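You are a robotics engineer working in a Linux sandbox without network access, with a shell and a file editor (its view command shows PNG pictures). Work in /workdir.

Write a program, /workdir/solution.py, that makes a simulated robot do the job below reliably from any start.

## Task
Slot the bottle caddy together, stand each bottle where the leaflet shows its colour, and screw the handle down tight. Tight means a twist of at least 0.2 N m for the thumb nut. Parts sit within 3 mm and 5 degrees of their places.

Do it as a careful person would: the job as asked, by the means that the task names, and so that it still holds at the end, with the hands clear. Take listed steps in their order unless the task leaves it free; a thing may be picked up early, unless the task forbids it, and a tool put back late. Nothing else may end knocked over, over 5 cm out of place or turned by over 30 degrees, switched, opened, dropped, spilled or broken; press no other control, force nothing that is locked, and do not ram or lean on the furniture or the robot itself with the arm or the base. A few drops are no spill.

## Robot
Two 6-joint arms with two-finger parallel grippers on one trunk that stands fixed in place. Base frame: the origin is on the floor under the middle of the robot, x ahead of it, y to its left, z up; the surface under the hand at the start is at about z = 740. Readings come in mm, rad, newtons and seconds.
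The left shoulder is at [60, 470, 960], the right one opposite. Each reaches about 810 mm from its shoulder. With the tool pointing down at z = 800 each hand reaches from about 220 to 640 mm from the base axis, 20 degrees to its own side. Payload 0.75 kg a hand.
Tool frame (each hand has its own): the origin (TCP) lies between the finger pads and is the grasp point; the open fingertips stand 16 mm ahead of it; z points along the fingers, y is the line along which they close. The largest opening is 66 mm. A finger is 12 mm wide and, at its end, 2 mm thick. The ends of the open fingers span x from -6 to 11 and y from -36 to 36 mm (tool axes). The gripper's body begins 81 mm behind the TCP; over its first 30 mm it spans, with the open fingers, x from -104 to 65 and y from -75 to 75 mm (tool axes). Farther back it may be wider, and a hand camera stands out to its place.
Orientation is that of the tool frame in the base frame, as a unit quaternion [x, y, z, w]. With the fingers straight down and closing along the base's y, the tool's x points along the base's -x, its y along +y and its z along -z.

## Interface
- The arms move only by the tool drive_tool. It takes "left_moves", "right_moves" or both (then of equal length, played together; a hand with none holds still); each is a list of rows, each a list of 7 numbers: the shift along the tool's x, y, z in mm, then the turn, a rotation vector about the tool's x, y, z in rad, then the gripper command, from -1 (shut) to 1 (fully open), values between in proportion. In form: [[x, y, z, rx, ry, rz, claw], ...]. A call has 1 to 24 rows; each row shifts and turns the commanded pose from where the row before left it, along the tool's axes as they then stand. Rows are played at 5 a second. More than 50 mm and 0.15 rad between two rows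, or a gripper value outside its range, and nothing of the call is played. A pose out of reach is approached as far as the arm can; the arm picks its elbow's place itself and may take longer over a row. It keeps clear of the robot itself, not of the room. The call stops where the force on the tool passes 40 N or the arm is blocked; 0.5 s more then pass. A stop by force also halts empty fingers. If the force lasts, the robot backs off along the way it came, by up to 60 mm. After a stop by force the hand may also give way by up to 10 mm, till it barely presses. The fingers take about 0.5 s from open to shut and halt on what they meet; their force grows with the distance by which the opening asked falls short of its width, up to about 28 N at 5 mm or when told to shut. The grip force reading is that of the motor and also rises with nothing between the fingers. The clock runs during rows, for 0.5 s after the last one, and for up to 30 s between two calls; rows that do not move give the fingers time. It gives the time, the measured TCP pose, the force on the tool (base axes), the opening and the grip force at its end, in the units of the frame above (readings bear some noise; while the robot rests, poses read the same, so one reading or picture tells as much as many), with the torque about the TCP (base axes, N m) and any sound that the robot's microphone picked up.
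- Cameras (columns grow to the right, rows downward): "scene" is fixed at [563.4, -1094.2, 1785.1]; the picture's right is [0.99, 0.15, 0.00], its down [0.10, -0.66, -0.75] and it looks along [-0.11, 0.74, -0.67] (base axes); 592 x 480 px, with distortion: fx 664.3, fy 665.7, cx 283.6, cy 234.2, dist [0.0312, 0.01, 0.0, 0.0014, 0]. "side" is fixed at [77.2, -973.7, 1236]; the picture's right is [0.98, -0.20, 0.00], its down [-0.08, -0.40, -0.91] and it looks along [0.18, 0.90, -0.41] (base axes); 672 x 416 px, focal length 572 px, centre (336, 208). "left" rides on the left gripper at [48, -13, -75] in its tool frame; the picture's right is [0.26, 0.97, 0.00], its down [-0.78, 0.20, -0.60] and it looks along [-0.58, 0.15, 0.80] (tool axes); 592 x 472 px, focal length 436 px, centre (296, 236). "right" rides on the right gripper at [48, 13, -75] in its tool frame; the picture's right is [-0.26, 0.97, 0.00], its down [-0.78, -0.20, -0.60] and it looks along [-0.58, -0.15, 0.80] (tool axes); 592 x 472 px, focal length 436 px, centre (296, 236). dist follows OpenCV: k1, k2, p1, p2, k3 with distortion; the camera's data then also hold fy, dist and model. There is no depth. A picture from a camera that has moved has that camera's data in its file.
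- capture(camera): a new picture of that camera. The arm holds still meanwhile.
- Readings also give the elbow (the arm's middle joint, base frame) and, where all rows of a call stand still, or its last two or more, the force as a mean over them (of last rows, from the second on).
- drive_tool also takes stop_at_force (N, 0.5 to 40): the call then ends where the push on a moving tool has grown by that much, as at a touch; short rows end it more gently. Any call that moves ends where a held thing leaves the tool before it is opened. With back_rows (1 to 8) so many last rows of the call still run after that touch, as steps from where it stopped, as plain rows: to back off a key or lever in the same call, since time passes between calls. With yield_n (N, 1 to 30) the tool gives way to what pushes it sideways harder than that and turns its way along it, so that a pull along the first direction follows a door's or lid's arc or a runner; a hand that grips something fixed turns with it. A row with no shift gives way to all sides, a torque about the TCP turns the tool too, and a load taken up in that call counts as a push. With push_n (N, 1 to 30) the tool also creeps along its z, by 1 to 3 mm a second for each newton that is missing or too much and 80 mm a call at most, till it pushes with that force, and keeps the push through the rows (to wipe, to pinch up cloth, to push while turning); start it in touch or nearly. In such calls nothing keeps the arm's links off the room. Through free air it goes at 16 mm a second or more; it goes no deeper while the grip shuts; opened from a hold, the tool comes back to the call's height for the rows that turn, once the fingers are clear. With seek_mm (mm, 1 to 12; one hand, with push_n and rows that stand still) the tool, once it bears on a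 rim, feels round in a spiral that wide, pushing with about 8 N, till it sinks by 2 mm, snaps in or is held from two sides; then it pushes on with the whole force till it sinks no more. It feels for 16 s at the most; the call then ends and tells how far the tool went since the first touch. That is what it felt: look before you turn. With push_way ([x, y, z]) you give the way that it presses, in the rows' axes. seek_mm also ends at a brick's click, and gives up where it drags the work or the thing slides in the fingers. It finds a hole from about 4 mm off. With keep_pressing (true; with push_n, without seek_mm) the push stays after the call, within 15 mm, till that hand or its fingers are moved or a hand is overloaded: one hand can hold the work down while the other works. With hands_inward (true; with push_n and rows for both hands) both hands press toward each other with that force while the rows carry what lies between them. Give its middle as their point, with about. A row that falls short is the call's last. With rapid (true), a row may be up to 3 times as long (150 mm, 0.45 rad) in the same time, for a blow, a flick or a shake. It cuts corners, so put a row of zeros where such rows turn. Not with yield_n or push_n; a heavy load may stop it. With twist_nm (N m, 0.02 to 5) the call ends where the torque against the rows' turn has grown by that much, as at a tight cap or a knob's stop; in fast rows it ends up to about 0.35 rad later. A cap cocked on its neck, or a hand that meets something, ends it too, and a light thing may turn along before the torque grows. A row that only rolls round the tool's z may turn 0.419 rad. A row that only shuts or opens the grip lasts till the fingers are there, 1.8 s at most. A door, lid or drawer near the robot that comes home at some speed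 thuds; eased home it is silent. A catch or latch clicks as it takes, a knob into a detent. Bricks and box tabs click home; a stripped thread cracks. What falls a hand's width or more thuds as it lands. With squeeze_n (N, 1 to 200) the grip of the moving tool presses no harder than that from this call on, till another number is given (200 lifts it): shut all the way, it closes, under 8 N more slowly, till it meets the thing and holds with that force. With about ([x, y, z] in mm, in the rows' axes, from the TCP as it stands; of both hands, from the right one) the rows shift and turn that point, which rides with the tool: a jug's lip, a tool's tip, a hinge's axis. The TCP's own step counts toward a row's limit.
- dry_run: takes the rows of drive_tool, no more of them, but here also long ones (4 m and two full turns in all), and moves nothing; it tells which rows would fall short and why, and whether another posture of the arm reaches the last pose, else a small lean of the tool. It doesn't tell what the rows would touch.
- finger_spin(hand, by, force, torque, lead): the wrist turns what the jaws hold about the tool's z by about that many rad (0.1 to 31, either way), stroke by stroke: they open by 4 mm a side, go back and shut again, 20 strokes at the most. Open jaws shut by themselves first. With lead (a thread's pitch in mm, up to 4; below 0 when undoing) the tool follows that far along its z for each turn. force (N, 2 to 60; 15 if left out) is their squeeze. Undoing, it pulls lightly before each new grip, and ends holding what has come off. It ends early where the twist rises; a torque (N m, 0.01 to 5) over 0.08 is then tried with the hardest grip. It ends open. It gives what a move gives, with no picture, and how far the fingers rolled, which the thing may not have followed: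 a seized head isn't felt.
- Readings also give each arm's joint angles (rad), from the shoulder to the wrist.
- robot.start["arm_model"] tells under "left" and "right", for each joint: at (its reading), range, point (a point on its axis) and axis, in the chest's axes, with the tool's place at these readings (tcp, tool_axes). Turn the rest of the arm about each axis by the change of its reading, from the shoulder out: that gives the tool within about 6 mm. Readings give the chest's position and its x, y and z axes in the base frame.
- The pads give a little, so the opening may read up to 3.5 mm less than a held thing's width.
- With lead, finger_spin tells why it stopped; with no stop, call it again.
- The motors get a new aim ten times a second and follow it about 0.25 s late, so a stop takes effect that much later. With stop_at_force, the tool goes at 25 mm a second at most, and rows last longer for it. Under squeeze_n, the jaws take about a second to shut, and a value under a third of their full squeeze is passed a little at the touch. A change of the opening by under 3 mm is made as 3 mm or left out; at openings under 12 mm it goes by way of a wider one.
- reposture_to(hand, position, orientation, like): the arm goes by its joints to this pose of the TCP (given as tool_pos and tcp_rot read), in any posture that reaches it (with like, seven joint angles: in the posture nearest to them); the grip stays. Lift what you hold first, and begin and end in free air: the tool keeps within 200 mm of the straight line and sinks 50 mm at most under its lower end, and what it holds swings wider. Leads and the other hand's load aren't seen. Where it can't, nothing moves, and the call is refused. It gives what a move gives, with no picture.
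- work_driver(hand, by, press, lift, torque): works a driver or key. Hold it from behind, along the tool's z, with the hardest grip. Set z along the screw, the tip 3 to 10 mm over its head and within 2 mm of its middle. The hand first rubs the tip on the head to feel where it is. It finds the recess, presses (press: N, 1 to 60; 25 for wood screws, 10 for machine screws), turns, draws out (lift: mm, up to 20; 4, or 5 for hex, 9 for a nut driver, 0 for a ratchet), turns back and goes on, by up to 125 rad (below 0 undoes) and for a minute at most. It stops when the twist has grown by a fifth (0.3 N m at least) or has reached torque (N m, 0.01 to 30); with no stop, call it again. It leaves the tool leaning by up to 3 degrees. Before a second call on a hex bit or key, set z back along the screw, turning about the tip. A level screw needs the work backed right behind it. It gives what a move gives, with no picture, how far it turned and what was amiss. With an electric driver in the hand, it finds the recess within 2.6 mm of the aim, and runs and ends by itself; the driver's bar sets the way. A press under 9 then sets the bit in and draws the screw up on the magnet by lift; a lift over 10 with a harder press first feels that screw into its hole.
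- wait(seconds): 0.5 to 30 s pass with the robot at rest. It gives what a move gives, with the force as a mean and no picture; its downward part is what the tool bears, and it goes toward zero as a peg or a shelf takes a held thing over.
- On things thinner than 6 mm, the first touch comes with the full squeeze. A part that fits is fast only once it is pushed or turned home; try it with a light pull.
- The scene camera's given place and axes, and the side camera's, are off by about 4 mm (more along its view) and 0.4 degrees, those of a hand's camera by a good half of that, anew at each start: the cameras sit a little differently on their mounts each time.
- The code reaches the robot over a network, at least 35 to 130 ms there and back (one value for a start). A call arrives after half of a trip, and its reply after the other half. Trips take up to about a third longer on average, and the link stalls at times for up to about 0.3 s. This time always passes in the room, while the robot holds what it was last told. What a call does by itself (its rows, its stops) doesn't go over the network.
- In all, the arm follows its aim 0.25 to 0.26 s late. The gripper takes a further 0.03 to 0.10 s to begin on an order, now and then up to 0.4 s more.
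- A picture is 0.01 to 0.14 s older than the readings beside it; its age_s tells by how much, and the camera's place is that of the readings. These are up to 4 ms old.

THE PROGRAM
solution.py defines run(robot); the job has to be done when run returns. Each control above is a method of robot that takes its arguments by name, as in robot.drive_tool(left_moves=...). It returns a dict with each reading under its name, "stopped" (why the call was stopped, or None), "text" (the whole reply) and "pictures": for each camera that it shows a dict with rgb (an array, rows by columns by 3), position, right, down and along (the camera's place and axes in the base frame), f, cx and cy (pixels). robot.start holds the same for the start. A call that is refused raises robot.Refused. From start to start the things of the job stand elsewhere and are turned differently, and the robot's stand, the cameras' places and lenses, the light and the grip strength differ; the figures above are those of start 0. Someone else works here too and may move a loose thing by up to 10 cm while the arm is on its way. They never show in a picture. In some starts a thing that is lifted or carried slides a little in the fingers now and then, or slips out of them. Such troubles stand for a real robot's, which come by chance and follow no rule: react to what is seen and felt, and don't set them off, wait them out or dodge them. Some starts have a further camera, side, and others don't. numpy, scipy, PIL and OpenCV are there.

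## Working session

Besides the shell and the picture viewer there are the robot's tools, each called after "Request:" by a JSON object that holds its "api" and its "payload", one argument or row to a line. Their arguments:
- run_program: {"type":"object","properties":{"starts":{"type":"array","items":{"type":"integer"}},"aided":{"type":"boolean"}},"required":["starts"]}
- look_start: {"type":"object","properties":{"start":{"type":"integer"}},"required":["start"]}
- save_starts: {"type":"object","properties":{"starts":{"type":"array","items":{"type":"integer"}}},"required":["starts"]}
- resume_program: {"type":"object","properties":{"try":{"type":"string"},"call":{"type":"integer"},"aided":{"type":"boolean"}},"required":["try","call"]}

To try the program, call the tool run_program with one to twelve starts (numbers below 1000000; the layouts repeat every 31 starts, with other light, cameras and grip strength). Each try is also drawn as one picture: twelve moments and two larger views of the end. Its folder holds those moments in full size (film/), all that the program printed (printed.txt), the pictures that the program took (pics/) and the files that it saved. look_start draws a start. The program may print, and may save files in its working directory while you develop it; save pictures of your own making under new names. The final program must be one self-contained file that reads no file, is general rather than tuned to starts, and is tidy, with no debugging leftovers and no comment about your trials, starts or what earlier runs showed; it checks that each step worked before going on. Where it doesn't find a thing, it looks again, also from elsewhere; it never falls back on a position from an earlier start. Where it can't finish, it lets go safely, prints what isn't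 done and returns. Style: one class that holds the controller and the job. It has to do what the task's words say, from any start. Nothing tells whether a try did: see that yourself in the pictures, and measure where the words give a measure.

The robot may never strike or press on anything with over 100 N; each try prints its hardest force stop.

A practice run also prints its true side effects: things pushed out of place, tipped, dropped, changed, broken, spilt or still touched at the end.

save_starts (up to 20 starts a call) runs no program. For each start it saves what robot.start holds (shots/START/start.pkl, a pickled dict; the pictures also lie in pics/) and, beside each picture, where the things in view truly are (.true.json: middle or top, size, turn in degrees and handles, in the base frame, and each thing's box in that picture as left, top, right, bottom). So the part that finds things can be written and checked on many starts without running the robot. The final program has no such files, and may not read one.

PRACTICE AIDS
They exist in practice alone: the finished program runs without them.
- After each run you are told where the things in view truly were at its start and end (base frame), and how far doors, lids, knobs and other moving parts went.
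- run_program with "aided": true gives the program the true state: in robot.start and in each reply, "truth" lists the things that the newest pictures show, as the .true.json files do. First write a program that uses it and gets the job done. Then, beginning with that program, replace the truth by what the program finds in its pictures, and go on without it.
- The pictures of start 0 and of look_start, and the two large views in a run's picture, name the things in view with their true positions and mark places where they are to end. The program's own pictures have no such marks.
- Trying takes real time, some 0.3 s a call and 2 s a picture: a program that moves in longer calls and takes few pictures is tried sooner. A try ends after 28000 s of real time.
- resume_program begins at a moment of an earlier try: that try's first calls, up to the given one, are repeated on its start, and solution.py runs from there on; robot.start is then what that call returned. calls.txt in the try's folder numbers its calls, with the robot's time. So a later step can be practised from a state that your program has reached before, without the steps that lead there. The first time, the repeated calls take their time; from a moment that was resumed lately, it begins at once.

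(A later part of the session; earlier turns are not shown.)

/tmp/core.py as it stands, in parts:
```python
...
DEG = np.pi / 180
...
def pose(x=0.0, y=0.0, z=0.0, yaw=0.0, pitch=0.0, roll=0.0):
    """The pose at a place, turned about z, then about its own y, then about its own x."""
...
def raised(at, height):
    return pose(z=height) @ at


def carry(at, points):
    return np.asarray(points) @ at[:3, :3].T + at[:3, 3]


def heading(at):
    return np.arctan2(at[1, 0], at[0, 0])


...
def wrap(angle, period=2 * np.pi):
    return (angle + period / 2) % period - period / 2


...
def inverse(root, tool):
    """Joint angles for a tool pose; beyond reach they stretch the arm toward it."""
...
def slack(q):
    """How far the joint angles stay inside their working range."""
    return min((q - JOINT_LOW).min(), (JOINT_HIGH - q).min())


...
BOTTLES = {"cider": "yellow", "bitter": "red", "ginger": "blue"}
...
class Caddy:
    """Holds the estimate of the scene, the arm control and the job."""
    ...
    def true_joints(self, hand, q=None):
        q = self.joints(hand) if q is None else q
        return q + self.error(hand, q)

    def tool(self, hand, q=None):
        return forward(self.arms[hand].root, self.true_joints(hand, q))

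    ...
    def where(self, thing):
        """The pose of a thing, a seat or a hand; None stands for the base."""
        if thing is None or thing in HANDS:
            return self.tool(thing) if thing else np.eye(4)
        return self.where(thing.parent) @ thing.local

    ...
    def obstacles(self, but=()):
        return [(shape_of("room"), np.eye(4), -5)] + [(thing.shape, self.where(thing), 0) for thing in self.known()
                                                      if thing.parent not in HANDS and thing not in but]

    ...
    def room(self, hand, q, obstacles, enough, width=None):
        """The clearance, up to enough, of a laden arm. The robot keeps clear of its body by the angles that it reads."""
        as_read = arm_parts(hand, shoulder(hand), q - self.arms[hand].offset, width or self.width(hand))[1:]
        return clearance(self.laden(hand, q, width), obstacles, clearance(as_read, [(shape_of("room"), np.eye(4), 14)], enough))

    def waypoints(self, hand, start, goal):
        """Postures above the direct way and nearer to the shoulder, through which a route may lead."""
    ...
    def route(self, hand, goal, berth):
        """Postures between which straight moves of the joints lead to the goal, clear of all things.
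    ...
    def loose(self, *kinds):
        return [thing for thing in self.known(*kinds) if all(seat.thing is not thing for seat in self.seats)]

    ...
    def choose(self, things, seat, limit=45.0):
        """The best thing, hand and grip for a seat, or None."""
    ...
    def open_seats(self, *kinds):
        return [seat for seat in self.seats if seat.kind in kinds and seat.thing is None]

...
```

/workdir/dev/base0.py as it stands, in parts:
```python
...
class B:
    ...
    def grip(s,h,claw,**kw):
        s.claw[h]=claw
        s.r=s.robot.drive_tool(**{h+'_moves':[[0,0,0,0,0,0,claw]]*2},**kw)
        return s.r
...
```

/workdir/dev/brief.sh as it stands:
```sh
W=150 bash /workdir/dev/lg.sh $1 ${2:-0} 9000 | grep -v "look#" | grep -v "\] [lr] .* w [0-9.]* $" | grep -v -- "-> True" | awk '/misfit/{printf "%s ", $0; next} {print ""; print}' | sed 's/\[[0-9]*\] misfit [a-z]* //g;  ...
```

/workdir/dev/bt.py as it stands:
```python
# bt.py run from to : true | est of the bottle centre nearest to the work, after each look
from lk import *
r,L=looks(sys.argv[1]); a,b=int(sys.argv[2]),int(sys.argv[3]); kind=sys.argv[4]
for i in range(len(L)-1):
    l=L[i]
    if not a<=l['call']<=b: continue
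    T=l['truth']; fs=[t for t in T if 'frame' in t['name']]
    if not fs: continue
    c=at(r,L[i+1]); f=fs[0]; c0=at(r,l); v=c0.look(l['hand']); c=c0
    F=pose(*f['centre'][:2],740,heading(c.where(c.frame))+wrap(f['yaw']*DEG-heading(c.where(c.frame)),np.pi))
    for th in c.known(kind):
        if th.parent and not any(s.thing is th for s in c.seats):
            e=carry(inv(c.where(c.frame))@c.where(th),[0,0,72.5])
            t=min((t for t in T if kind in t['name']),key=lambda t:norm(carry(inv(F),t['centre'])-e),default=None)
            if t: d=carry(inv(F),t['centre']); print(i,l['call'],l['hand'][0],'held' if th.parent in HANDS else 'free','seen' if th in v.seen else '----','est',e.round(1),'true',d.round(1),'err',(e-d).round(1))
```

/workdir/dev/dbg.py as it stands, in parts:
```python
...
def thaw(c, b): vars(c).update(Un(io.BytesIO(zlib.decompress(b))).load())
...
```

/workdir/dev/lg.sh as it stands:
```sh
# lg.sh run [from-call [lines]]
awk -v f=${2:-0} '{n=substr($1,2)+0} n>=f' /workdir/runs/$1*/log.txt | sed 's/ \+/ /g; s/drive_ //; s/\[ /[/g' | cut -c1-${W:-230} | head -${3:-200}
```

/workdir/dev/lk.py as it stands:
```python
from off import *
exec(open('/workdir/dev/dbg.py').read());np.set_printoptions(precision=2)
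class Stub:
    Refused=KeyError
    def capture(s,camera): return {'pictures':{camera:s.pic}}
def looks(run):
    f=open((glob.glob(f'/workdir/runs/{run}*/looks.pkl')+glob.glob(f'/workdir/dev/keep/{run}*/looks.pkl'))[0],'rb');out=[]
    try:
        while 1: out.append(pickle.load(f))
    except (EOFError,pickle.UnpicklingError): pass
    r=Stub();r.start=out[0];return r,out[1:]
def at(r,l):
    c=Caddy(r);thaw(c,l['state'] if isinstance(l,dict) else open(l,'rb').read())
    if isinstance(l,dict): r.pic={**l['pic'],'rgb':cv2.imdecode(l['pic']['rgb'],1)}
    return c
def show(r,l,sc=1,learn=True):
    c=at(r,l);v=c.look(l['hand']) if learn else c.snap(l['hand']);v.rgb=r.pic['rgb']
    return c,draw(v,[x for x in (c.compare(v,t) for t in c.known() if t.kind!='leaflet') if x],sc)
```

```bash
cd /workdir/dev; for s in 147 168; do n=$(grep "RAISED the left arm finds" ../runs/034_start$s/log.txt | head -1 | sed 's/\[\([0-9]*\)\].*/\1/'); W=200 bash lg.sh 034_start$s $((n-4)) 22 | grep -v look#; echo; done; for s in 147 170; do n=$(grep "RAISED the ginger has" ../runs/034_start$s/log.txt | head -1 | sed 's/\[\([0-9]*\)\].*/\1/'); W=260 bash lg.sh 034_start$s $((n-8)) 16 ; echo; done
```

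```text
[262] l 2 t481 [363.3 -84.1 801.7] F [0.5 -1.2 0.5] Mz -0.03 g 0.0 w 17.9 
[263] l 7 t483 [364. -84.1 834.8] F [0. -0.5 -2.6] Mz 0.03 g 0.0 w 17.9 
[265] deliver -> True
[265] misfit middle h12 [1. 0.5] tilt 0.2
[265] FILL side[426.9 -55.8 751.8]
[265] PICK side72 left lean28 cost12 at[382.1 171.8]
[266] r 13 t487 [247.5 -458.4 1102.1] F [1.1 0.3 1.2] Mz -0.03 g 0.1 w 65.5 
[266] pick RAISED the left arm finds no clear way
[266] fill RAISED the left arm finds no clear way
[266] RECOVER
[267] l 19 t493 [358.9 -81.4 992.9] F [-3.8 6.1 -1.8] Mz 0.03 g 0.0 w 17.9 
[267] SURVEY 
[268] l 20 t498 [244. 490.4 1112.3] F [1.4 0.1 1.1] Mz 0.01 g 0.0 w 17.9 
[269] l 2 t499 [242.6 491. 1112.3] F [0.9 0.7 1.5] Mz -0.01 g 0.1 w 65.9 
[271] l 7 t501 [238.7 369.8 1122.6] F [-1. 1.6 -2.1] Mz -0.02 g 0.1 w 65.9 
[273] l 9 t504 [261.2 145.2 1101.2] F [-1.5 2.8 -1.7] Mz 0.0 g 0.0 w 65.9 
[275] l 9 t506 [153.4 136. 1061.7] F [0.8 -1.6 0.6] Mz -0.04 g 0.0 w 65.9 
[277] l 24 t512 [439. 231.5 1060.8] F [-3.1 2.3 -2. ] Mz -0.01 g 0.1 w 65.9 
[279] l 17 t516 [435.3 412.4 1079.3] F [2.5 -0.2 0.4] Mz -0.01 g 0.1 w 65.9 
[281] l 8 t519 [397.2 341.9 1061.1] F [2.9 -1.1 1.1] Mz 0.02 g 0.0 w 65.9 

[238] l 2 t413 [343.1 -9.7 799.6] F [0.3 0.4 -0.4] Mz 0.02 g 0.0 w 18.0 
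[239] l 7 t415 [343.4 -10.1 834.3] F [0.2 -1.5 -1.8] Mz -0.03 g 0.0 w 18.0 
[241] deliver -> True
[241] misfit cross h11 [0.8 0.3] tilt 0.0
[241] FILL cross[340.7 75.7 751.6]
[241] PICK cross84 left lean30 cost8 at[503.1 301.7]
[242] r 15 t419 [255.2 -451.3 1100.1] F [2.1 0.1 0.9] Mz 0.0 g 0.0 w 66.1 
[242] pick RAISED the left arm finds no clear way
[242] fill RAISED the left arm finds no clear way
[242] RECOVER
[243] l 11 t424 [342.1 -10.6 909.2] F [0.5 -0.1 -2.5] Mz -0.07 g 0.1 w 18.0 
[243] SURVEY 
[244] l 21 t429 [201. 482.3 1110.6] F [1.2 -0.7 0.7] Mz 0.03 g 0.0 w 18.0 
[245] l 2 t430 [200.2 481.8 1110.7] F [0.5 0.2 1.7] Mz -0.01 g 0.1 w 65.8 
[247] l 7 t432 [207.1 322.3 1118. ] F [-0.9 1.2 -1.6] Mz 0.01 g 0.0 w 65.8 
[249] l 8 t435 [282.8 194.8 1096.9] F [-1.4 2.1 -1.8] Mz -0.03 g 0.1 w 65.8 
[251] l 7 t437 [221.4 136.2 1058.2] F [0.2 -0.2 1.7] Mz -0.04 g 0.1 w 65.8 
[253] l 21 t442 [418. 198.5 1058.9] F [-2.6 1.7 -1.6] Mz 0.04 g 0.0 w 65.8 
[255] l 18 t447 [475.6 382.9 1078.3] F [-3.8 1. -1.7] Mz -0.03 g 0.1 w 65.8 
[257] l 7 t449 [434.6 382.1 1064.3] F [2.9 -0.7 1.6] Mz 0.01 g 0.0 w 65.8 

[1135] r 7 t1825 [352.5 -139.1 888.6] F [0.6 0. -2.7] Mz 0.06 g 32.7 w 26.9 
[1136] look#503 l fra68/72 sid75/92 cro73/82 cro62/91 cid57/87 bit77/47 gin68/81 cid60/64 bit57/83 gin73/76 nut64/89 | moved ['gin[5.3 -0.7 1.2 -0.8 -4. 0. ]']
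[1137] look#504 r gin68/54 fra77/39 sid63/79 mid77/38 cro83/81 cid77/71 | moved ['gin[0. -0. -0.4 0.1 0.1 0. ]']
[1137] misfit ginger h19 [6.9 0. ] tilt 2.4
[1138] r 7 t1828 [352.6 -139.1 887.4] F [1. 0. -3.] Mz 0.03 g 32.7 w 26.9 
[1139] look#505 l fra69/70 sid75/92 mid47/35 cro73/82 cro61/91 cid58/87 bit76/46 gin66/81 cid63/65 bit58/83 gin74/76 nut64/89 | moved ['gin[5. -0.8 1.1 -1.1 -4.9 0. ]']
[1140] look#506 r gin68/54 fra80/44 sid61/87 mid73/53 cro80/80 cid80/70 | moved ['gin[1.1 -0.2 -1.1 0.1 0.2 0. ]']
[1140] misfit ginger h19 [8.4 -0.8] tilt 3.1
[1141] r 7 t1832 [352. -139.4 887.5] F [2. 1.4 -3.7] Mz 0.05 g 33.0 w 26.9 
[1142] look#507 l fra69/70 sid77/92 mid43/45 cro61/81 cro61/92 cid57/87 bit75/49 gin68/81 cid62/64 bit57/82 gin71/76 nut65/89 | moved ['gin[6.3 -1.6 0.9 -1.4 -4.9 0. ]']
[1143] look#508 r gin69/54 fra66/50 sid69/85 mid70/64 cro54/77 cid67/72 | moved ['gin[0. -0.1 -0.6 0.2 0.1 0. ]']
[1143] misfit ginger h19 [7.9 -0. ] tilt 3.0
[1143] centre RAISED the ginger has shifted too far in the fingers
[1143] deliver RAISED the ginger has shifted too far in the fingers
[1143] fill RAISED the ginger has shifted too far in the fingers
[1143] RECOVER

[935] r 8 t1403 [352.1 -130.3 900.7] F [2.2 -0.3 -3.3] Mz 0.09 g 26.9 w 27.6 
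[936] look#459 l fra71/84 sid60/35 sid77/91 mid50/60 cro67/70 cro71/65 cid66/84 bit78/69 gin66/87 cid62/63 bit66/86 gin68/75 nut62/85 | moved ['gin[4.5 0.8 1. 1. -4.1 0.3]']
[937] look#460 r gin83/80 fra99/60 | moved ['gin[0.4 0.2 -1.2 -0. 0. -0. ]']
[937] misfit ginger h18 [5.8 0.7] tilt 2.6
[938] r 7 t1407 [352.7 -131.7 899.4] F [1.5 0.2 -2.3] Mz 0.04 g 26.2 w 27.6 
[939] look#461 l fra71/84 sid78/91 mid46/60 cro70/70 cro72/64 cid66/84 bit79/70 gin67/85 cid63/63 bit57/82 gin69/75 nut64/84 | moved ['gin[3.4 1. 1.5 1.2 -3.4 0.2]']
[940] look#462 r gin52/83 | moved ['gin[0.4 0.7 -0.6 0. 0.1 -0.1]']
[940] misfit ginger h18 [4.7 0.3] tilt 1.9
[941] r 6 t1410 [352.8 -132.8 899.7] F [0.8 -0.7 -1.9] Mz 0.07 g 27.2 w 27.6 
[942] look#463 l fra72/82 sid56/34 sid79/91 mid48/79 cro69/72 cro71/65 cid66/85 bit78/74 gin65/84 cid62/62 bit56/83 gin68/72 nut64/84 | moved ['gin[4.7 1.1 0.6 1.1 -3.5 0.3]']
[943] look#464 r gin48/43 | moved ['gin[0.1 0.1 -0.1 0. -0. -0. ]']
[943] misfit ginger h18 [6.1 1.3] tilt 2.3
[943] centre RAISED the ginger has shifted too far in the fingers
[943] deliver RAISED the ginger has shifted too far in the fingers
[943] fill RAISED the ginger has shifted too far in the fingers
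[943] RECOVER
```

```bash
cd /workdir; cat src/g_choosing.py
```

```text
    # ------------------------------------------------------------ choosing grips and places

    def make_seats(self):
        """The places in the caddy, in the leaflet's order."""
        cells = [pose(x, y, FLOOR) for y in (CELL / 2, -CELL / 2) for x in (-CELL, 0, CELL)]
        places = {"middle": [pose(z=FLOOR)], "side": [pose(0, side * CELL, FLOOR) for side in (-1, 1)],
                  "cross": [pose(side * CELL / 2, 0, FLOOR, np.pi / 2) for side in (-1, 1)],
                  **{kind: [cell for cell, shown in zip(cells, self.cells) if shown == paint]
                     for kind, paint in BOTTLES.items()},
                  "handle": [pose(z=WALL_TOP)],
                  "nut": [pose(end * STUD_X, 0, THREAD_TOP) for end in (-1, 1)]}
        seats, parts = [], [(self.frame.shape, np.eye(4), 0)]
        for kind in places:
            for local in places[kind]:
                how, others = HANDLING[kind], parts + [(shape_of(kind), at, 0) for at in places[kind] if at is not local]
                seat = seat_for(kind, self.frame, local, how.entry, how.stops)
                seat.costs = np.where(grips(kind).rough[:, None], np.inf, seat.costs + crampedness(kind, local, others))
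                seats.append(seat)
            parts += [(shape_of(kind), at, 0) for at in places[kind]]
        return seats

    def loose(self, *kinds):
        return [thing for thing in self.known(*kinds) if all(seat.thing is not thing for seat in self.seats)]

    def at_seat(self, thing, seat):
        return (np.abs(self.where(thing) - self.where(seat))[:3, 3] < (15, 15, 60)).all()

    def nearer(self, thing):
        return min(HANDS, key=lambda hand: outreach(self.arms[hand].root, self.where(thing)))

    def ease(self, kind, places, seat=None):
        """The least cost, for each hand and grip, of taking a thing from some poses or of seating it there."""
        rise, costs = (seat.entry, seat.costs) if seat else (HANDLING[kind].lift, 0)
        return np.stack([(efforts(self.arms[hand], kind, places, rise, seat is not None) + costs).min(2)
                         for hand in HANDS], 1)

    def stance(self, hand, kind, tool, leaving, free, obstacles, limit):
        """What it costs, up to limit, to be at a tool pose, at one with the fingers free, and at some with the thing."""
        how, root = HANDLING[kind], self.arms[hand].root
        stages = [(tool, how.opening), (free, how.opening), *((at, how.width) for at in leaving)]
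        postures = [inverse(root, at) for at, _ in stages]
        wrists = np.array([tool, stages[-1][0]]) @ [0, 0, -HAND, 1]
        cost, gap = strain(root, wrists[:, :3]).sum() + max(map(awkwardness, postures)), 25
        cost += sum(4 for side, snag in self.snags if side == hand and stride(snag, tool) < 100)
        for q, (_, width) in zip(postures, stages):
            if cost + tightness(gap) < limit:
                gap = self.room(hand, q, obstacles, gap, width)
        return cost + tightness(gap)

    def ways(self, hand, thing, grip, seat, limit, since=None, spare=0.0):
        """The costs, under limit, and turns in which to take a thing or to put it in a seat, the best first.

        Those are left out that cost more than spare over the best; rolling the wrist from the pose since costs too.
        """
        at, arm, kind = self.where(seat or thing), self.arms[hand], thing.kind
        ways, turns, obstacles, held = [], grips(kind).turns, self.obstacles([thing]), squared(kind, grip)
        tools = at @ turns @ (held if seat else grip)
        extras = np.full(len(tools), overload(arm, kind, at, seat is not None))
        if not seat and not thing.parent and extras[0]:
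            extras += tightness(clearance([(shape_of(kind), place) for place in lifting(arm, thing, at)[1:]], obstacles, 25))
        if since is not None:
            extras += [0.15 * (inverse(arm.root, tool)[5] - inverse(arm.root, since)[5]) ** 2 for tool in tools]
        bounds = extras + strain(arm.root, (tools @ [0, 0, -HAND, 1])[:, :3])
        for index in np.argsort(bounds):
            if bounds[index] < limit:
                tool = tools[index]
                if seat:
                    leaving, free = [raised(tool, seat.entry / 2), raised(tool, seat.entry)], raised(tool, RETREAT)
                else:
                    leaving, free = lifting(arm, thing, tool), tool @ pose(z=-HANDLING[kind].back)
                cost = extras[index] + self.stance(hand, kind, tool, leaving, free, obstacles, limit - extras[index])
                if cost < limit and not seat and held is not grip:
                    cost += (10 - clearance([(shape_of(kind), tool @ inv(held))], obstacles, 10)) / 4
                if cost < limit:
                    ways.append((cost, turns[index]))
                    limit = min(limit, cost - 0.1 + spare)
        return sorted(ways, key=lambda way: way[0])

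    def taking(self, thing):
        """What it costs to take a thing from among the others, for each hand and grip."""
        return np.array([[min((cost for cost, _ in self.ways(hand, thing, grip, None, 25)), default=np.inf)
                          for grip in grips(thing.kind).tools] for hand in HANDS])

    def choose(self, things, seat, limit=45.0):
        """The best thing, hand and grip for a seat, or None."""
        kind, best, options = seat.kind, None, []
        costs, there = grips(kind).costs, self.ease(kind, self.where(seat), seat)[0]
        for thing in things:
            bounds = there + self.ease(kind, self.where(thing))[0]
            options += [(bound, thing, *index) for index, bound in np.ndenumerate(bounds)]
        for bound, thing, side, index in sorted(options, key=lambda option: option[0]):
            hand, grip = HANDS[side], grips(kind).tools[index]
            for taking, turn in self.ways(hand, thing, grip, None, limit - there[side, index])[:1] if bound < limit else ():
                since = self.where(thing) @ turn @ grip
                for setting, _ in self.ways(hand, thing, grip, seat, limit - costs[index] - taking, since)[:1]:
                    limit = costs[index] + taking + setting
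                    best = SimpleNamespace(thing=thing, hand=hand, grip=turn @ grip, cost=limit)
        return best

    def choose_rearing(self, thing, limit=60.0):
        """The best hand, tool poses and end pose, in a fallen bottle's own axes, for standing it up, or None."""
        how, at, best = HANDLING[thing.kind], self.where(thing), None
        obstacles = self.obstacles([thing])
        walls = [(shape_of("table"), np.eye(4), -4), *obstacles]
        for slide in (0, 30, 60, 100):
            poses = rearing(at, slide)
            room = clearance([(thing.shape, place) for place in poses[2:]], obstacles, 25)
            base = slide / 20 + min(tightness(room), 30) + max(self.overhang(poses[-1, :3, 3]) + 30, 0) / 5
            for hand, spin, first, last in product(HANDS, range(0, 360, 15), (-120, -90, -60, 60, 90, 120), (0, -25, 25)):
                leans = np.interp(range(len(poses)), (2, len(poses) - 1), (first, last)) * DEG
                tools = poses @ [pose(z=how.pinch) @ pointing(spin * DEG, lean) @ pose(-2) for lean in leans]
                rolled = np.ptp([inverse(self.arms[hand].root, tool)[5] for tool in tools[::3]])
                cost = base + 20 * tools[0, 2, 1] ** 2 + 2 * rolled ** 2
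                for tool, leaving in ((tools[0], []), (tools[-1], list(tools[2:-1]))):
                    if cost < limit:
                        cost += self.stance(hand, thing.kind, tool, leaving, tool @ pose(z=-how.back), walls, limit - cost)
                if cost < limit:
                    best, limit = (hand, inv(at) @ tools, inv(at) @ poses[-1]), cost
        return best

    def overhang(self, points):
        """How far points lie outside the area that is surely table."""
        return (points[..., :2] @ self.table[:, :2].T + self.table[:, 2]).max(-1)

    def spots(self, thing, keep_out):
        """Free places for a thing, on the table or in the stand, and what their crowding and distance cost."""
        if thing.kind in BOARDS:
            slots = self.free([spot_for(thing.kind, self.stand, local) for local in STAND_SLOTS], *BOARDS)
            return np.array([self.where(slot) for slot in slots]), np.zeros(len(slots))
        at = self.where(thing)
        places = (np.arange(220, 720, 20)[:, None] + 1j * np.arange(-600, 600, 20)).reshape(-1, 1)
        places = level_poses(places, np.exp(1j * np.arange(0, 1 if thing.shape.round else 180, 20) * DEG))
        feet = np.c_[thing.shape.corners, np.ones(len(thing.shape.corners))] @ places.swapaxes(1, 2)
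        places = places[self.overhang(feet).max(1) < -25]
        gaps = np.min([ground_gaps(thing.shape, places, shape, other) - allowance
                       for shape, other, allowance in self.obstacles([thing]) + keep_out], 0).clip(0, 80)
        costs = ((80 - gaps) / 25) ** 2 + norm(places[:, :3, 3] - at[:3, 3], axis=1) / 250
        places, costs = list(places[gaps > 15]), list(costs[gaps > 15])
        if thing.kind == "nut" and not self.open_seats("handle"):
            places += [self.where(self.frame) @ pose(x, 0, HANDLE_TOP) for x in range(-70, 71, 35)]
            costs += [6.0] * 5
        return np.array(places), np.array(costs)

    def choose_spot(self, thing, seats, keep_out=()):
        """The plan and the free place to which to take a thing, so that it goes on well to one of some seats."""
        kind, (places, costs), taking = thing.kind, self.spots(thing, list(keep_out)), self.taking(thing)
        parent, best, least = self.stand if kind in BOARDS else None, (None, None), np.inf
        if len(places):
            seating = np.min([self.ease(kind, self.site @ seat.local, seat) for seat in seats], 0)
            bounds = (costs + (self.ease(kind, places, spot_for(kind, None, None)) + taking).min((1, 2))
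                      + (self.ease(kind, places) + seating).min((1, 2)).clip(0, 50))
            for _ in range(25):
                index = bounds.argmin()
                if bounds[index] >= least - 4:
                    break
                spot = spot_for(kind, parent, inv(self.where(parent)) @ places[index])
                plan = self.choose([thing], spot)
                cost = costs[index] + plan.cost + min((self.taking(spot) + seating).min(), 50) if plan else np.inf
                if cost < least:
                    best, least = (plan, spot), cost
                bounds[outreach(places[index], places) < 30] += 100
        return best

    def workplace_costs(self, frames, kinds):
        """What it would cost to fill the open seats of some kinds with the frame at each of some poses."""
        total = np.zeros(len(frames))
        for kind in filter(self.loose, kinds):
            things = self.loose(kind)
            seats = self.open_seats(kind)[:len(things)]
            there = np.array([np.vstack([self.ease(kind, batch @ seat.local, seat) for batch in np.array_split(frames, 10)])
                              for seat in seats])
            there += 3 * (there - 15).clip(0)
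            here = self.ease(kind, [self.where(thing) for thing in things])
            if kind not in ROUND:
                here = np.minimum(here + 25, [self.taking(thing) for thing in things])
            if kind in BOARDS:
                here[:, HANDS.index(OTHER[self.nearer(self.stand)])] = np.inf
            here -= here.min((1, 2), keepdims=True)
            costs = (there + here[:, None, None]).min((3, 4))
            if kind not in BOARDS:
                regripped = 6 + (there.min(3) + here.min(2)[:, None, None]).min(3)
                costs = np.minimum(np.minimum(costs, regripped), HANDLING[kind].relay + there.min((2, 3)))
            total += np.min([costs[order, range(len(seats))].sum(0)
                             for order in permutations(range(len(things)), len(seats))], 0)
        return total

    def berth_gaps(self, thing, frames):
        return ground_gaps(self.frame.shape, frames, thing.shape, self.where(thing))

    def terrain(self):
        """Charts of what it costs to pass a place with the frame, to clear it for work, and to hold a wall there."""
        frames = level_poses(PLACES, WAYS)
        feet = np.c_[box(-100, 100, -65, 65, 0, 0)[:4], np.ones(4)]
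        brink, fixed, clutter, clearing = self.overhang(feet @ frames.swapaxes(1, 2)).max(1).clip(0), 1, 0, 0
        for thing in self.loose("stand", "leaflet", *BOARDS):
            fixed = np.minimum(fixed, self.berth_gaps(thing, frames) / (50 if thing is self.leaflet else 25))
        for thing in self.loose(*ROUND, "handle"):
            gaps, effort = self.berth_gaps(thing, frames), (self.taking(thing) + grips(thing.kind).costs).min()
            cost = min(effort / 2, 21) + (2 if thing.kind == "nut" else 4)
            clutter += cost * ((35 - gaps) / 20).clip(0, 1)
            clearing += cost * ((ELBOW_ROOM + 10 - gaps) / 20).clip(0, 1) * (thing.kind in BOTTLES)
        hazards = brink + (4 - 4 * fixed) ** 2
        clearing += hazards + ((325 - frames[:, 0, 3]).clip(0) / 8) ** 2 + (frames[:, 1, 3] / 70) ** 2
        hazards = np.pad((hazards + clutter).reshape(PLACES.shape)[1:-1, 1:-1], ((1, 1), (1, 1), (0, 0)), constant_values=100)
        holds = [(self.ease("frame", frames @ wall(end)) + grips("frame").costs / 2).min(2).T for end in (1, -1)]
        return SimpleNamespace(hazards=hazards, clearing=clearing.reshape(PLACES.shape),
                               holds=np.concatenate(np.reshape(holds, (2, 2, *PLACES.shape)), 3))

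    def stage_charts(self, terrain):
        """For each stage that is still to do, the charts of doing it where the frame is, and of dragging it first."""
        charts, chart, free = [], 0, terrain.hazards < 80
        for kinds in reversed(STAGES):
            if self.open_seats(*kinds):
                work = np.full(PLACES.shape, np.inf)
                work[free] = self.workplace_costs(level_poses(PLACES[free], WAYS[free]), kinds)
                staying = 1.5 * work.clip(0, 150) + terrain.clearing + chart
                chart = prospects(terrain, staying)
                charts.insert(0, (staying, chart))
        return charts

    def choose_drag(self, end, path, but):
        """The best hand and grip, in the frame's own axes, for a drag, or None."""
        best, limit, obstacles = None, 25.0, self.obstacles([self.frame, *but])
        for hand, turn, index in product(HANDS, grips("frame").turns, np.argsort(grips("frame").costs)):
            grip, cost = wall(end) @ turn @ grips("frame").tools[index], grips("frame").costs[index]
            for at in path[::4]:
                free = at @ grip @ pose(z=-HANDLING["frame"].back)
                cost += self.stance(hand, "frame", at @ grip, [], free, obstacles, 2 * (limit - cost)) / 2
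            if cost < limit:
                best, limit = (hand, grip), cost
        return best
```

```bash
cd /workdir/dev; ./py bt.py 034_start147 1095 1145 ginger; bash brief.sh 034_start147 1050 8; cat > /tmp/t.py <<'E'
from lk import *
for run,n in (('034_start147',265),('034_start168',241)):
    r,L=looks(run); c=at(r,glob.glob(f'/workdir/runs/{run}/state_{n}_fill.bin')[0])
    seat=max(c.open_seats('side' if n==265 else 'cross'),key=lambda s:c.where(s)[0,3]); plan=c.choose(c.loose(seat.kind),seat); h=plan.hand; arm=c.arms[h]
    tgt=c.where(plan.thing)@plan.grip@pose(z=-55); g=inverse(arm.root,tgt); s=c.true_joints(h,arm.goal)
    print(h,plan.cost,s,g,slack(g),c.room(h,s,c.obstacles(),30),c.room(h,g,c.obstacles(),30), c.route(h,g,22) is not None, c.route(h,g,10) is not None)
    print([round(c.room(h,q,c.obstacles(),30)) for q in c.waypoints(h,s,g)])
    print([round(c.room(h,inverse(arm.root,raised(tgt,z)),c.obstacles(),30)) for z in range(0,200,15)],[round(slack(inverse(arm.root,raised(tgt,z))),2) for z in range(0,200,15)])
    print([round(c.room(h,inverse(arm.root,raised(c.tool(h),z)),c.obstacles(),30)) for z in range(0,200,15)],[round(slack(inverse(arm.root,raised(c.tool(h),z))),2) for z in range(0,200,15)])
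E
./py /tmp/t.py
```

```text
478 1095 r held seen est [-69.6  30.8  90.1] true [-66.1  35.9  89. ] err [-3.5 -5.1  1.1]
479 1097 l held seen est [-68.7  32.   90.7] true [-66.   36.9  89. ] err [-2.7 -4.9  1.7]
480 1098 r held seen est [-69.2  31.5  90.4] true [-66.   36.9  89. ] err [-3.2 -5.4  1.4]
481 1100 l held seen est [-69.2  32.2  91.8] true [-66.   36.9  90. ] err [-3.2 -4.7  1.8]
482 1101 r held seen est [-69.6  31.9  91.5] true [-66.   36.9  90. ] err [-3.6 -5.   1.5]
483 1103 l held seen est [-67.5  33.2  87.1] true [-65.   36.8  85. ] err [-2.5 -3.6  2.1]
484 1104 r held seen est [-68.3  32.3  86.8] true [-65.   36.8  85. ] err [-3.3 -4.5  1.8]
485 1106 l held seen est [-69.2  33.7  90.1] true [-67.1  36.   87. ] err [-2.1 -2.3  3.1]
486 1107 r held seen est [-71.   31.6  88.9] true [-67.1  36.   87. ] err [-3.9 -4.4  1.9]
487 1109 l held seen est [-68.8  32.1  90.3] true [-66.   36.9  88. ] err [-2.7 -4.8  2.3]
488 1110 r held seen est [-69.4  31.5  89.7] true [-66.   36.9  88. ] err [-3.4 -5.4  1.7]
489 1112 l held seen est [-69.1  32.4  90.3] true [-66.   36.9  89. ] err [-3.1 -4.5  1.3]
490 1113 r held seen est [-69.5  32.   89.9] true [-66.   36.9  89. ] err [-3.5 -4.9  0.9]
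491 1115 l held seen est [-69.9  32.1  91. ] true [-67.  37.  89.] err [-2.9 -4.9  2. ]
492 1116 r held seen est [-70.3  31.9  90.6] true [-67.  37.  89.] err [-3.2 -5.1  1.6]
493 1118 l held seen est [-69.1  31.5  90.4] true [-66.   36.9  89. ] err [-3.  -5.4  1.4]
494 1119 r held seen est [-69.4  31.2  90.2] true [-66.   36.9  89. ] err [-3.4 -5.7  1.2]
495 1121 l held seen est [-66.5  32.5  86. ] true [-64.   37.7  85. ] err [-2.5 -5.2  1. ]
496 1122 r held seen est [-66.6  32.8  85.8] true [-64.   37.7  85. ] err [-2.6 -4.9  0.8]
497 1125 l free seen est [-66.3  34.6  83.7] true [-64.   37.7  84. ] err [-2.3 -3.1 -0.3]
498 1126 r free seen est [-63.8  37.2  83.7] true [-64.   37.7  84. ] err [ 0.2 -0.5 -0.3]
499 1130 l held seen est [-72.   30.6  90.6] true [-69.2  35.2  90. ] err [-2.8 -4.6  0.6]
500 1131 r held seen est [-71.9  31.3  90.7] true [-69.2  35.2  90. ] err [-2.7 -3.9  0.7]
501 1133 l held seen est [-69.7  32.   88.8] true [-67.1  36.   89. ] err [-2.6 -4.  -0.2]
502 1134 r held seen est [-69.4  32.2  88.2] true [-67.1  36.   89. ] err [-2.3 -3.8 -0.8]
503 1136 l held seen est [-70.   30.9  91.1] true [-67.1  36.   90. ] err [-2.9 -5.1  1.1]
504 1137 r held seen est [-70.2  30.9  90.8] true [-67.1  36.   90. ] err [-3.1 -5.1  0.8]
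505 1139 l held seen est [-69.4  31.   90.9] true [-66.1  35.9  89. ] err [-3.3 -4.9  1.9]
506 1140 r held seen est [-70.3  30.1  89.9] true [-66.1  35.9  89. ] err [-4.2 -5.8  0.9]
507 1142 l held seen est [-69.7  30.2  91.3] true [-66.1  35.9  90. ] err [-3.5 -5.7  1.3]
508 1143 r held seen est [-69.9  30.2  90.7] true [-66.1  35.9  90. ] err [-3.8 -5.7  0.7]
h19 [6.4 -0.3]t2.4 h19 [6.9 1. ]t2.9 h12 [4.6 2.2]t3.3 h12 [4.8 -0. ]t0.1 
[1060] FILL ginger[358.9 -134.9 751.5]
[1060] PICK ginger114 right lean0 cost4 at[355.4 -131.6]
[1067] DELIVER right ginger[358.9 -135. 751.5]
h84 [0.9 -1.5]t0.4 h47 [1.6 -0.3]t1.0 h19 [2.1 0.2]t0.2 h19 [0.3 0.5]t0.8 h12 [3.6 2.5]t2.5 h19 [6.8 1.2]t2.8 h19 [4.8 -0.1]t1.0 h19 [5.4 -0.7]t1.7 h19 [6.3 -0.3]t3.0 h19 [5.2 0.8]t2.2 h12 [5.5 3.1]t3.2 h19 [6.9 -1.8]t2.5 h19 [6. -1.]t2.6 h19 [6.3 -0.8]t3.0 h19 [7.7 -0. ]t3.7 h19 [6.8 -0.5]t3.0 h12 [4. 2.1]t2.9 h12 [5.3 -0.1]t0.1 
[1126] CENTRE right ginger[355.1 -130.9 751.4] ginger[358.7 -134.8 751.5] 
h19 [9.6 0.1]t3.9 h19 [3.4 -2.6]t0.9 h19 [6.9 0. ]t2.4 h19 [8.4 -0.8]t3.1 h19 [7.9 -0. ]t3.0 
[1143] centre RAISED the ginger has shifted too far in the fingers
left 11.948267336971224 [-1.02  0.85  1.04 -0.22  0.84  0.53] [-0.6   0.27  2.08 -0.67  0.5   1.26] 0.3049991712003733 4.51612280524498 18.851001769303124 True False
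[5, -5, -7, 30, 26, 9, -7, 30, 30, 30, 17, 30, 30, 30, 30, 30, 30, 30, 30, -7, -9, 19, 30, 7, -10, 21, 30, 30, 8, 24, 30, 30, 30, 30, 30, 30, 30, 30, 30, 20, 20, 20, 30, 21, 30, 30, 30, 30, 30, 30, 30, 30, 30, 30, 30, 30, 30, 30, 30, 19, 19, 17, 30, 30, 30, 18, 30, 30, 30, 18, 30, 30, 30, 30, 30, 30, 30, 30]
[19, 30, 30, 30, 30, 30, 30, 30, 30, 30, 30, 30, 30, 30] [0.3, 0.34, 0.38, 0.42, 0.46, 0.51, 0.55, 0.6, 0.64, 0.68, 0.73, 0.78, 0.82, 0.87]
[5, 16, 24, 26, 26, 30, 30, 30, 30, 30, 30, 30, 30, 30] [0.35, 0.37, 0.39, 0.4, 0.42, 0.43, 0.44, 0.44, 0.4, 0.35, 0.29, 0.21, 0.11, -0.04]
left 7.6190557958166805 [-1.17  0.88  0.99  0.42  1.35 -1.81] [-0.05  0.66  1.4  -0.52  1.29  2.08] 0.542050011535991 5.484471649027292 17.980117766513203 False False
[5, 19, 3, 4, 30, 30, 14, 14, 30, 30, 26, 25, 30, 30, 30, 30, 30, 30, 9, 1, -6, 9, 30, 29, 1, 13, 30, 30, 30, 30, 30, 30, 30, 30, 30, 30, 30, 3, 11, 30, 30, 30, 30, 30, 30, 30, 30, 30, 30, 30, 30, 30, 30, 30, 30, 30, 18, 23, 30, 30, 30, 30, 30, 30, 30, 30, 30, 30, 30, 30, 30, 30, 30, 30, 30, 30]
[18, 30, 30, 30, 30, 30, 30, 30, 30, 30, 30, 30, 30, 30] [0.54, 0.57, 0.59, 0.61, 0.63, 0.65, 0.65, 0.62, 0.58, 0.54, 0.5, 0.46, 0.41, 0.37]
[5, 18, 30, 30, 30, 30, 30, 30, 30, 30, 30, 30, 30, 30] [0.32, 0.34, 0.36, 0.37, 0.39, 0.4, 0.4, 0.38, 0.33, 0.27, 0.19, 0.09, -0.07, -0.22]
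```

```bash
cd /workdir/dev; cat > bs.py <<'E'
# bs.py runs : error of held bottle estimate (after the watcher's look) by height
from lk import *
rows=[]
for run in sys.argv[1:]:
    r,L=looks(run)
    for i in range(1,len(L)):
        l=L[i]; T=l['truth']
        if not T or l['call']!=L[i-1]['call']+1 or l['hand']==L[i-1]['hand']: continue
        T=L[i-1]['truth']; fs=[t for t in T if 'frame' in t['name']]
        if not fs: continue
        c=Caddy(r); thaw(c,l['state']); th=c.arms[l['hand']].held
        if not th or th.kind not in BOTTLES: continue
        f=fs[0]; F=pose(*f['centre'][:2],740,heading(c.where(c.frame))+wrap(f['yaw']*DEG-heading(c.where(c.frame)),np.pi))
        e=carry(inv(c.where(c.frame))@c.where(th),[0,0,72.5])
        t=min((t for t in T if th.kind in t['name']),key=lambda t:norm(carry(inv(F),t['centre'])-e),default=None)
        if t: d=carry(inv(F),t['centre']); rows.append((run,th.slot,th.kind,i,d[2]-84,*(e-d)))
from itertools import groupby
for (run,slot,kind),g in groupby(rows,key=lambda x:x[:3]):
    g=list(g); out=[]
    for lo,hi in ((120,200),(55,90),(25,45),(3,12),(-3,2.9)):
        x=[a for a in g if lo<=a[4]<=hi]
        out.append(f'#{x[0][3]} {x[0][5]:4.1f},{x[0][6]:4.1f},{x[0][7]:4.1f}' if x else ' '*18)
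    x=np.array([a[5:] for a in g if a[4]<12])
    print(run[-3:],kind[:3],' | '.join(out),len(x),x.mean(0).round(1) if len(x) else '')
E
./py bs.py 034_start180 034_start147 034_start170 034_start184 034_start168 034_start166
```

```text
180 cid #125 -1.0, 0.1, 0.3 | #127 -0.6, 0.6,-0.4 | #129 -0.5,-0.1,-0.9 | #131 -0.6, 0.6,-0.2 | #137 -0.5, 1.5,-0.5 67 [-1.   1.7 -0.4]
180 cid #331  2.2,-0.3,-0.5 | #333  0.7, 0.2,-0.1 | #335  1.1,-0.7,-0.1 | #337  0.9,-1.0,-0.3 | #339  0.6,-1.0,-0.5 2 [ 0.7 -1.  -0.4]
180 bit #345 -1.7,-0.5,-1.3 | #347 -0.9, 0.4,-0.0 | #349 -0.3, 1.0, 0.2 | #351 -0.4, 0.9,-0.4 | #353 -0.1, 0.1,-0.9 4 [-0.3  0.8 -0.5]
180 bit #365 -0.1,-0.6, 0.0 | #367  0.2, 0.2, 0.7 | #369 -0.2,-0.0, 0.2 | #371 -1.2,-0.4,-0.2 | #373 -0.7,-0.5,-0.4 2 [-1.  -0.4 -0.3]
180 gin #379  0.8,-0.2,-0.3 | #381  0.0, 0.9, 0.6 | #383  0.7,-0.4, 2.1 | #385  0.3,-1.4, 1.7 | #387  0.9,-1.6, 1.3 63 [-0.5 -0.5  2.5]
180 gin #544  0.2,-0.1, 0.5 | #546  0.8, 0.6, 0.4 | #550 -0.3, 0.3, 0.3 | #552 -0.9,-0.2, 0.6 | #556 -1.3,-1.2, 1.4 37 [-0.9 -1.   1.6]
147 cid #196 -1.0, 0.1,-0.0 | #198  0.1,-0.4,-0.5 | #200 -0.2, 0.9,-0.9 | #202 -0.7,-1.0,-0.5 | #208 -1.0,-1.3,-0.4 4 [-0.6 -1.1 -0.1]
147 cid #214  0.4, 0.1, 0.7 | #216 -0.9, 1.3,-0.1 | #218 -1.1, 1.1,-0.9 | #220 -1.0,-0.7, 0.6 | #222 -1.0,-0.3, 0.4 4 [-0.6 -0.5 -0.1]
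147 bit #234 -0.8,-2.3,-0.7 | #236 -0.4,-1.3,-1.3 | #238 -0.4,-0.8,-1.9 | #240 -1.6,-0.4,-0.8 | #244 -1.8,-1.0,-0.5 3 [-1.6 -0.7 -0.5]
147 bit #250 -1.6,-0.6,-0.1 | #252 -1.3,-0.2,-0.8 | #254 -1.5,-0.1, 0.2 | #256 -1.7,-0.0, 0.4 | #258 -2.3,-0.3,-0.4 17 [-2.1 -0.1  0. ]
147 gin #302  1.6, 0.9, 1.1 | #304 -0.5, 0.1,-0.1 | #308 -1.6,-0.1, 0.2 | #310 -1.5, 0.8, 0.0 | #312 -1.4, 1.1,-0.4 14 [-2.   0.7 -0.1]
147 gin #348 -0.5,-0.8, 0.2 | #350 -0.6,-0.1,-0.1 | #352 -2.7,-1.3, 0.3 | #354  2.5, 5.6, 5.3 | #358 -3.0,-1.7, 0.5 83 [-2.  -2.1  2.2]
170 cid #119 -0.4, 0.9,-0.5 | #121 -1.1, 0.8,-1.7 | #123  0.9, 0.3,-0.7 | #125  0.9,-0.4,-0.4 | #127  0.8,-0.5, 0.0 2 [ 0.9 -0.5 -0.2]
170 cid #138 -1.2,-0.1, 0.0 | #140  0.2,-0.9, 0.2 | #142 -0.2,-0.7,-0.5 | #144 -0.1,-0.7,-1.8 | #148  0.9, 0.3,-2.0 10 [ 0.3  0.7 -0.4]
170 bit #172  0.2,-0.7, 0.2 | #174 -0.1, 0.1,-1.1 | #176 -0.2, 0.8,-0.6 | #178 -0.2, 0.3,-0.7 | #180 -0.4, 0.4,-0.4 2 [-0.3  0.4 -0.6]
170 bit #186  0.2, 0.1, 0.6 | #188 -0.5, 0.9, 0.3 | #190 -0.8, 1.0, 0.2 | #192 -1.6, 0.9,-0.4 | #194 -1.5, 0.4,-0.7 2 [-1.5  0.7 -0.5]
170 gin #200  2.1, 0.8, 1.0 | #202 -0.1, 0.6, 0.1 | #206 -1.0, 0.2,-0.1 | #208 -1.3, 0.2, 0.0 | #210 -0.5, 0.4,-0.2 18 [-1.4  0.7 -0. ]
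170 gin #256 -0.3, 0.2, 0.1 | #258 -0.9, 1.1,-0.5 | #260 -0.5, 1.5, 0.2 | #262 -0.5, 1.3, 1.7 | #264 -0.0, 0.4, 1.5 287 [-1.8 -1.7  1.8]
184 cid #123  0.5, 0.6,-0.0 | #125  0.7, 0.3,-0.1 | #127  1.3,-1.0, 1.2 | #129  0.6,-0.4, 0.1 | #133  0.2,-1.0,-0.1 9 [ 0.7 -0.6  0.1]
184 cid #155 -0.5,-0.5, 0.2 | #157 -0.1,-0.7, 0.1 | #159 -0.8, 0.1,-2.1 | #161 -0.0, 0.7,-1.8 | #163  0.7, 0.4,-2.1 4 [-0.   0.9 -1.2]
184 bit #175  0.6,-1.3,-0.3 | #177  1.0,-0.5,-1.1 | #179  1.0,-0.7, 0.2 | #181  0.3,-0.5,-1.7 | #185  0.1, 0.8,-1.9 7 [ 0.2 -0.1 -1.9]
184 bit #227  0.3, 0.5, 0.6 | #229 -0.3,-0.0,-0.5 | #231 -0.6, 1.1, 0.8 | #233 -1.0, 0.4, 0.0 | #235 -0.9, 0.6,-0.6 12 [-1.4  0.5 -0.2]
184 gin #265  0.1, 2.2,-0.4 | #267  0.2, 0.7, 0.3 | #269 -0.4, 0.6,-0.0 | #271 -1.5, 1.3, 0.4 | #279 -1.1, 1.4,-0.5 36 [-0.2  1.2  0.1]
184 gin #373 -0.1,-0.4, 0.3 | #375  0.2, 0.3, 0.1 | #377  0.1, 0.2, 0.4 | #379 -0.7,-0.7, 1.6 | #381 -0.4,-1.3, 1.2 49 [-0.6 -1.4  1.6]
168 cid #143  1.2,-0.4,-0.5 | #145  1.8,-1.5, 0.1 | #147  1.5,-0.5,-0.8 | #149  1.9,-0.6,-0.2 | #151 -0.5, 2.0,-1.1 8 [ 1.4 -0.3 -0.8]
168 cid #173  1.2, 0.4, 0.0 | #175 -0.4, 2.2, 0.4 | #177  0.2, 1.3,-0.0 | #179  0.5, 0.6, 0.9 | #183  0.4, 1.1,-0.0 3 [0.4 1.1 0.3]
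168 bit #189  3.2,-1.2,-0.3 | #191  2.1,-1.2,-0.8 | #193  1.0,-1.8,-0.8 | #195  2.0,-0.4,-0.1 | #201  2.3, 0.1, 0.2 15 [ 2.4  0.1 -0.3]
168 bit #237  0.7, 2.2, 0.1 | #239  1.8, 2.3,-0.2 | #241  1.9, 1.6, 0.5 | #243  2.0, 1.5,-0.3 | #247  1.8, 1.9,-0.4 3 [ 1.9  1.6 -0.3]
168 gin #254  0.9,-0.4,-0.1 | #256  0.9, 1.4,-0.1 | #258 -1.7, 3.4, 2.8 | #262  3.4,-0.4, 0.1 | #266  2.8,-0.2,-0.5 19 [2.5 0.1 0.4]
168 gin #310  0.0, 0.1,-0.3 | #312  0.6,-0.9,-0.7 | #314  1.6,-0.8,-0.2 | #316 -1.4,-2.8, 3.6 | #320 -0.7,-0.6, 2.3 30 [-0.9 -1.1  3.3]
166 cid #151 -0.6, 0.2, 0.8 | #153 -0.3, 0.2, 0.0 | #155 -0.3,-0.0, 0.5 | #157  0.2, 0.1, 0.7 | #159 -0.2, 0.8,-0.1 2 [0.  0.4 0.3]
166 cid #183  1.3,-1.8,-0.0 | #185  0.1,-0.6, 0.3 | #187  1.1,-2.0, 1.1 | #189  0.7,-1.7, 0.2 | #191  1.1,-1.1,-0.4 8 [ 0.5 -0.8 -0.1]
166 bit #213  1.1,-0.6,-0.6 | #215  1.2,-0.1,-0.1 | #217  5.0,-2.9,-1.3 | #227  1.6,-0.6,-0.1 | #231  1.5,-0.3,-0.4 22 [ 1.8 -0.2 -0.2]
166 bit #293 -0.3,-0.9, 0.6 | #295  0.1,-0.1, 0.2 | #297  1.3,-0.2, 0.2 | #299  2.0,-0.2,-0.6 | #301  0.9,-0.2,-0.6 7 [ 1.4 -0.4 -0.4]
166 gin #321  0.3,-0.9, 0.6 | #323  1.3,-1.0, 2.4 | #325  0.2,-0.5, 1.7 | #327  0.1,-0.2, 1.6 | #335 -0.4, 0.4, 1.2 13 [-0.   0.4  0.9]
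166 gin #363  0.1, 0.4, 0.1 | #365  0.6,-0.9,-0.1 | #367  1.8, 0.4,-0.2 | #369  1.5, 1.6, 0.8 | #379  1.7, 2.6, 1.2 26 [1.7 1.5 1.1]
```

```bash
cd /workdir/dev; cat crop.py; cat off.py | head -40; ./py crop.py 034_start147:505,354,256,257 ginger 80
```

```text
# crop.py run:idx,idx kind [half] : zoomed raw crops round a thing, with and without the model's edges
from lk import *
kind=sys.argv[2];half=int(sys.argv[3]) if len(sys.argv)>3 else 60;ims=[]
run,idx=sys.argv[1].split(':');r,L=looks(run)
for i in eval(f'[{idx}]'):
    c=at(r,L[i]);v=c.look(L[i]['hand']);rgb=r.pic['rgb']
    held=[a.held for a in c.arms.values() if a.held and a.held.kind==kind]
    cam=inv(c.camera(v))
    t=held[0] if held else min(c.known(kind),key=lambda t:norm(project(v,carry(cam@c.where(t),t.shape.middle))-v.centre))
    p=project(v,carry(cam@c.where(t),t.shape.middle));sc=200/half
    M=np.array([[sc,0,200-p[0]*sc],[0,sc,200-p[1]*sc]])
    raw=cv2.warpAffine(rgb,M,(400,400),flags=cv2.INTER_CUBIC);ov=raw.copy()
    for o in c.known():
        x=o.kind!='leaflet' and c.compare(v,o)
        if x:
            for q,w in zip(x.pixels,x.weight): cv2.circle(ov,tuple(int(a) for a in M@[*q,1]),1,(0,255,0) if w>.4 else (255,0,0),-1)
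    cv2.putText(raw,f"{i}{L[i]['hand'][0]}",(5,20),0,.7,(255,255,0),2);ims+=[raw[...,::-1],ov[...,::-1]]
sheet(ims,4)
"""offline helpers: replay logged pictures through the filter"""
import os
os.environ['OMP_NUM_THREADS']='1'
import pickle,sys,time,glob,collections
src=''.join(open('/workdir/src/'+f).read() for f in sorted(os.listdir('/workdir/src')) if f.endswith('.py'))
open('/tmp/core.py','w').write(src)
exec(compile(src,'/tmp/core.py','exec'),globals())
cv2.setNumThreads(1)
np.set_printoptions(precision=2,suppress=True,linewidth=180,legacy='1.25')
TRUTH=pickle.load(open('/workdir/dev/truth.pkl','rb'))
class Replay:
    Refused=KeyError
    def __init__(s,start): s.start=pickle.load(open(f'/workdir/shots/{start}/start.pkl','rb'))
    def capture(s,camera): return {'pictures':{camera:s.pic}}
def load(c,l):
    c.reading=l['r'];c.robot.pic=l['pic'];v=c.snap(l['cam']);v.rgb=l['pic']['rgb'];return v
def kind_of(n):
    for k in('frame','stand','middle','side','cross','cider','bitter','ginger','handle','nut'):
        if k in n: return k
def seed(c,things,sd=1.):
    things=[t for t in things if t['centre'][1]>-600]
    m=[t for t in things if 'middle' in t['name']][0];x=[t for t in things if 'cross' in t['name']][0]
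    S=pose(*m['centre'][:2],740,m['yaw']*DEG)
    if (inv(S)@np.r_[x['centre'],1])[1]<0: S=S@pose(yaw=np.pi)
    c.anchor(c.stand,None,S,resting('stand',sd,.01))
    for t in things:
        k=kind_of(t['name'])
        if k and k not in BOARDS+('stand',):
            th=[x for x in c.things if x.kind==k and x.lost][0]
            c.anchor(th,None,pose(*t['centre'][:2],740,t['yaw']*DEG*(k not in ROUND)),resting(k,sd,.01))
def draw(v,results,sc=1,mask=False):
    im=cv2.resize(v.rgb[:,:,::-1].copy(),None,fx=sc,fy=sc,interpolation=cv2.INTER_CUBIC)
    if mask:
        m=cv2.resize(v.mask.astype(np.uint8),None,fx=sc,fy=sc,interpolation=0);im[cv2.morphologyEx(m,cv2.MORPH_GRADIENT,np.ones((2,2)))>0]=(255,0,255)
    for r in results:
        for u,w in zip(r.pixels,r.weight): cv2.circle(im,tuple(((u+.5)*sc).astype(int)),1 if sc>=2 else 0,(0,int(255*w),int(255*(1-w))),-1)
    return cv2.rotate(im,cv2.ROTATE_180)
def sheet(ims,n,name='a'):
    ims=list(ims)
    while len(ims)%n: ims.append(ims[0]*0)
```

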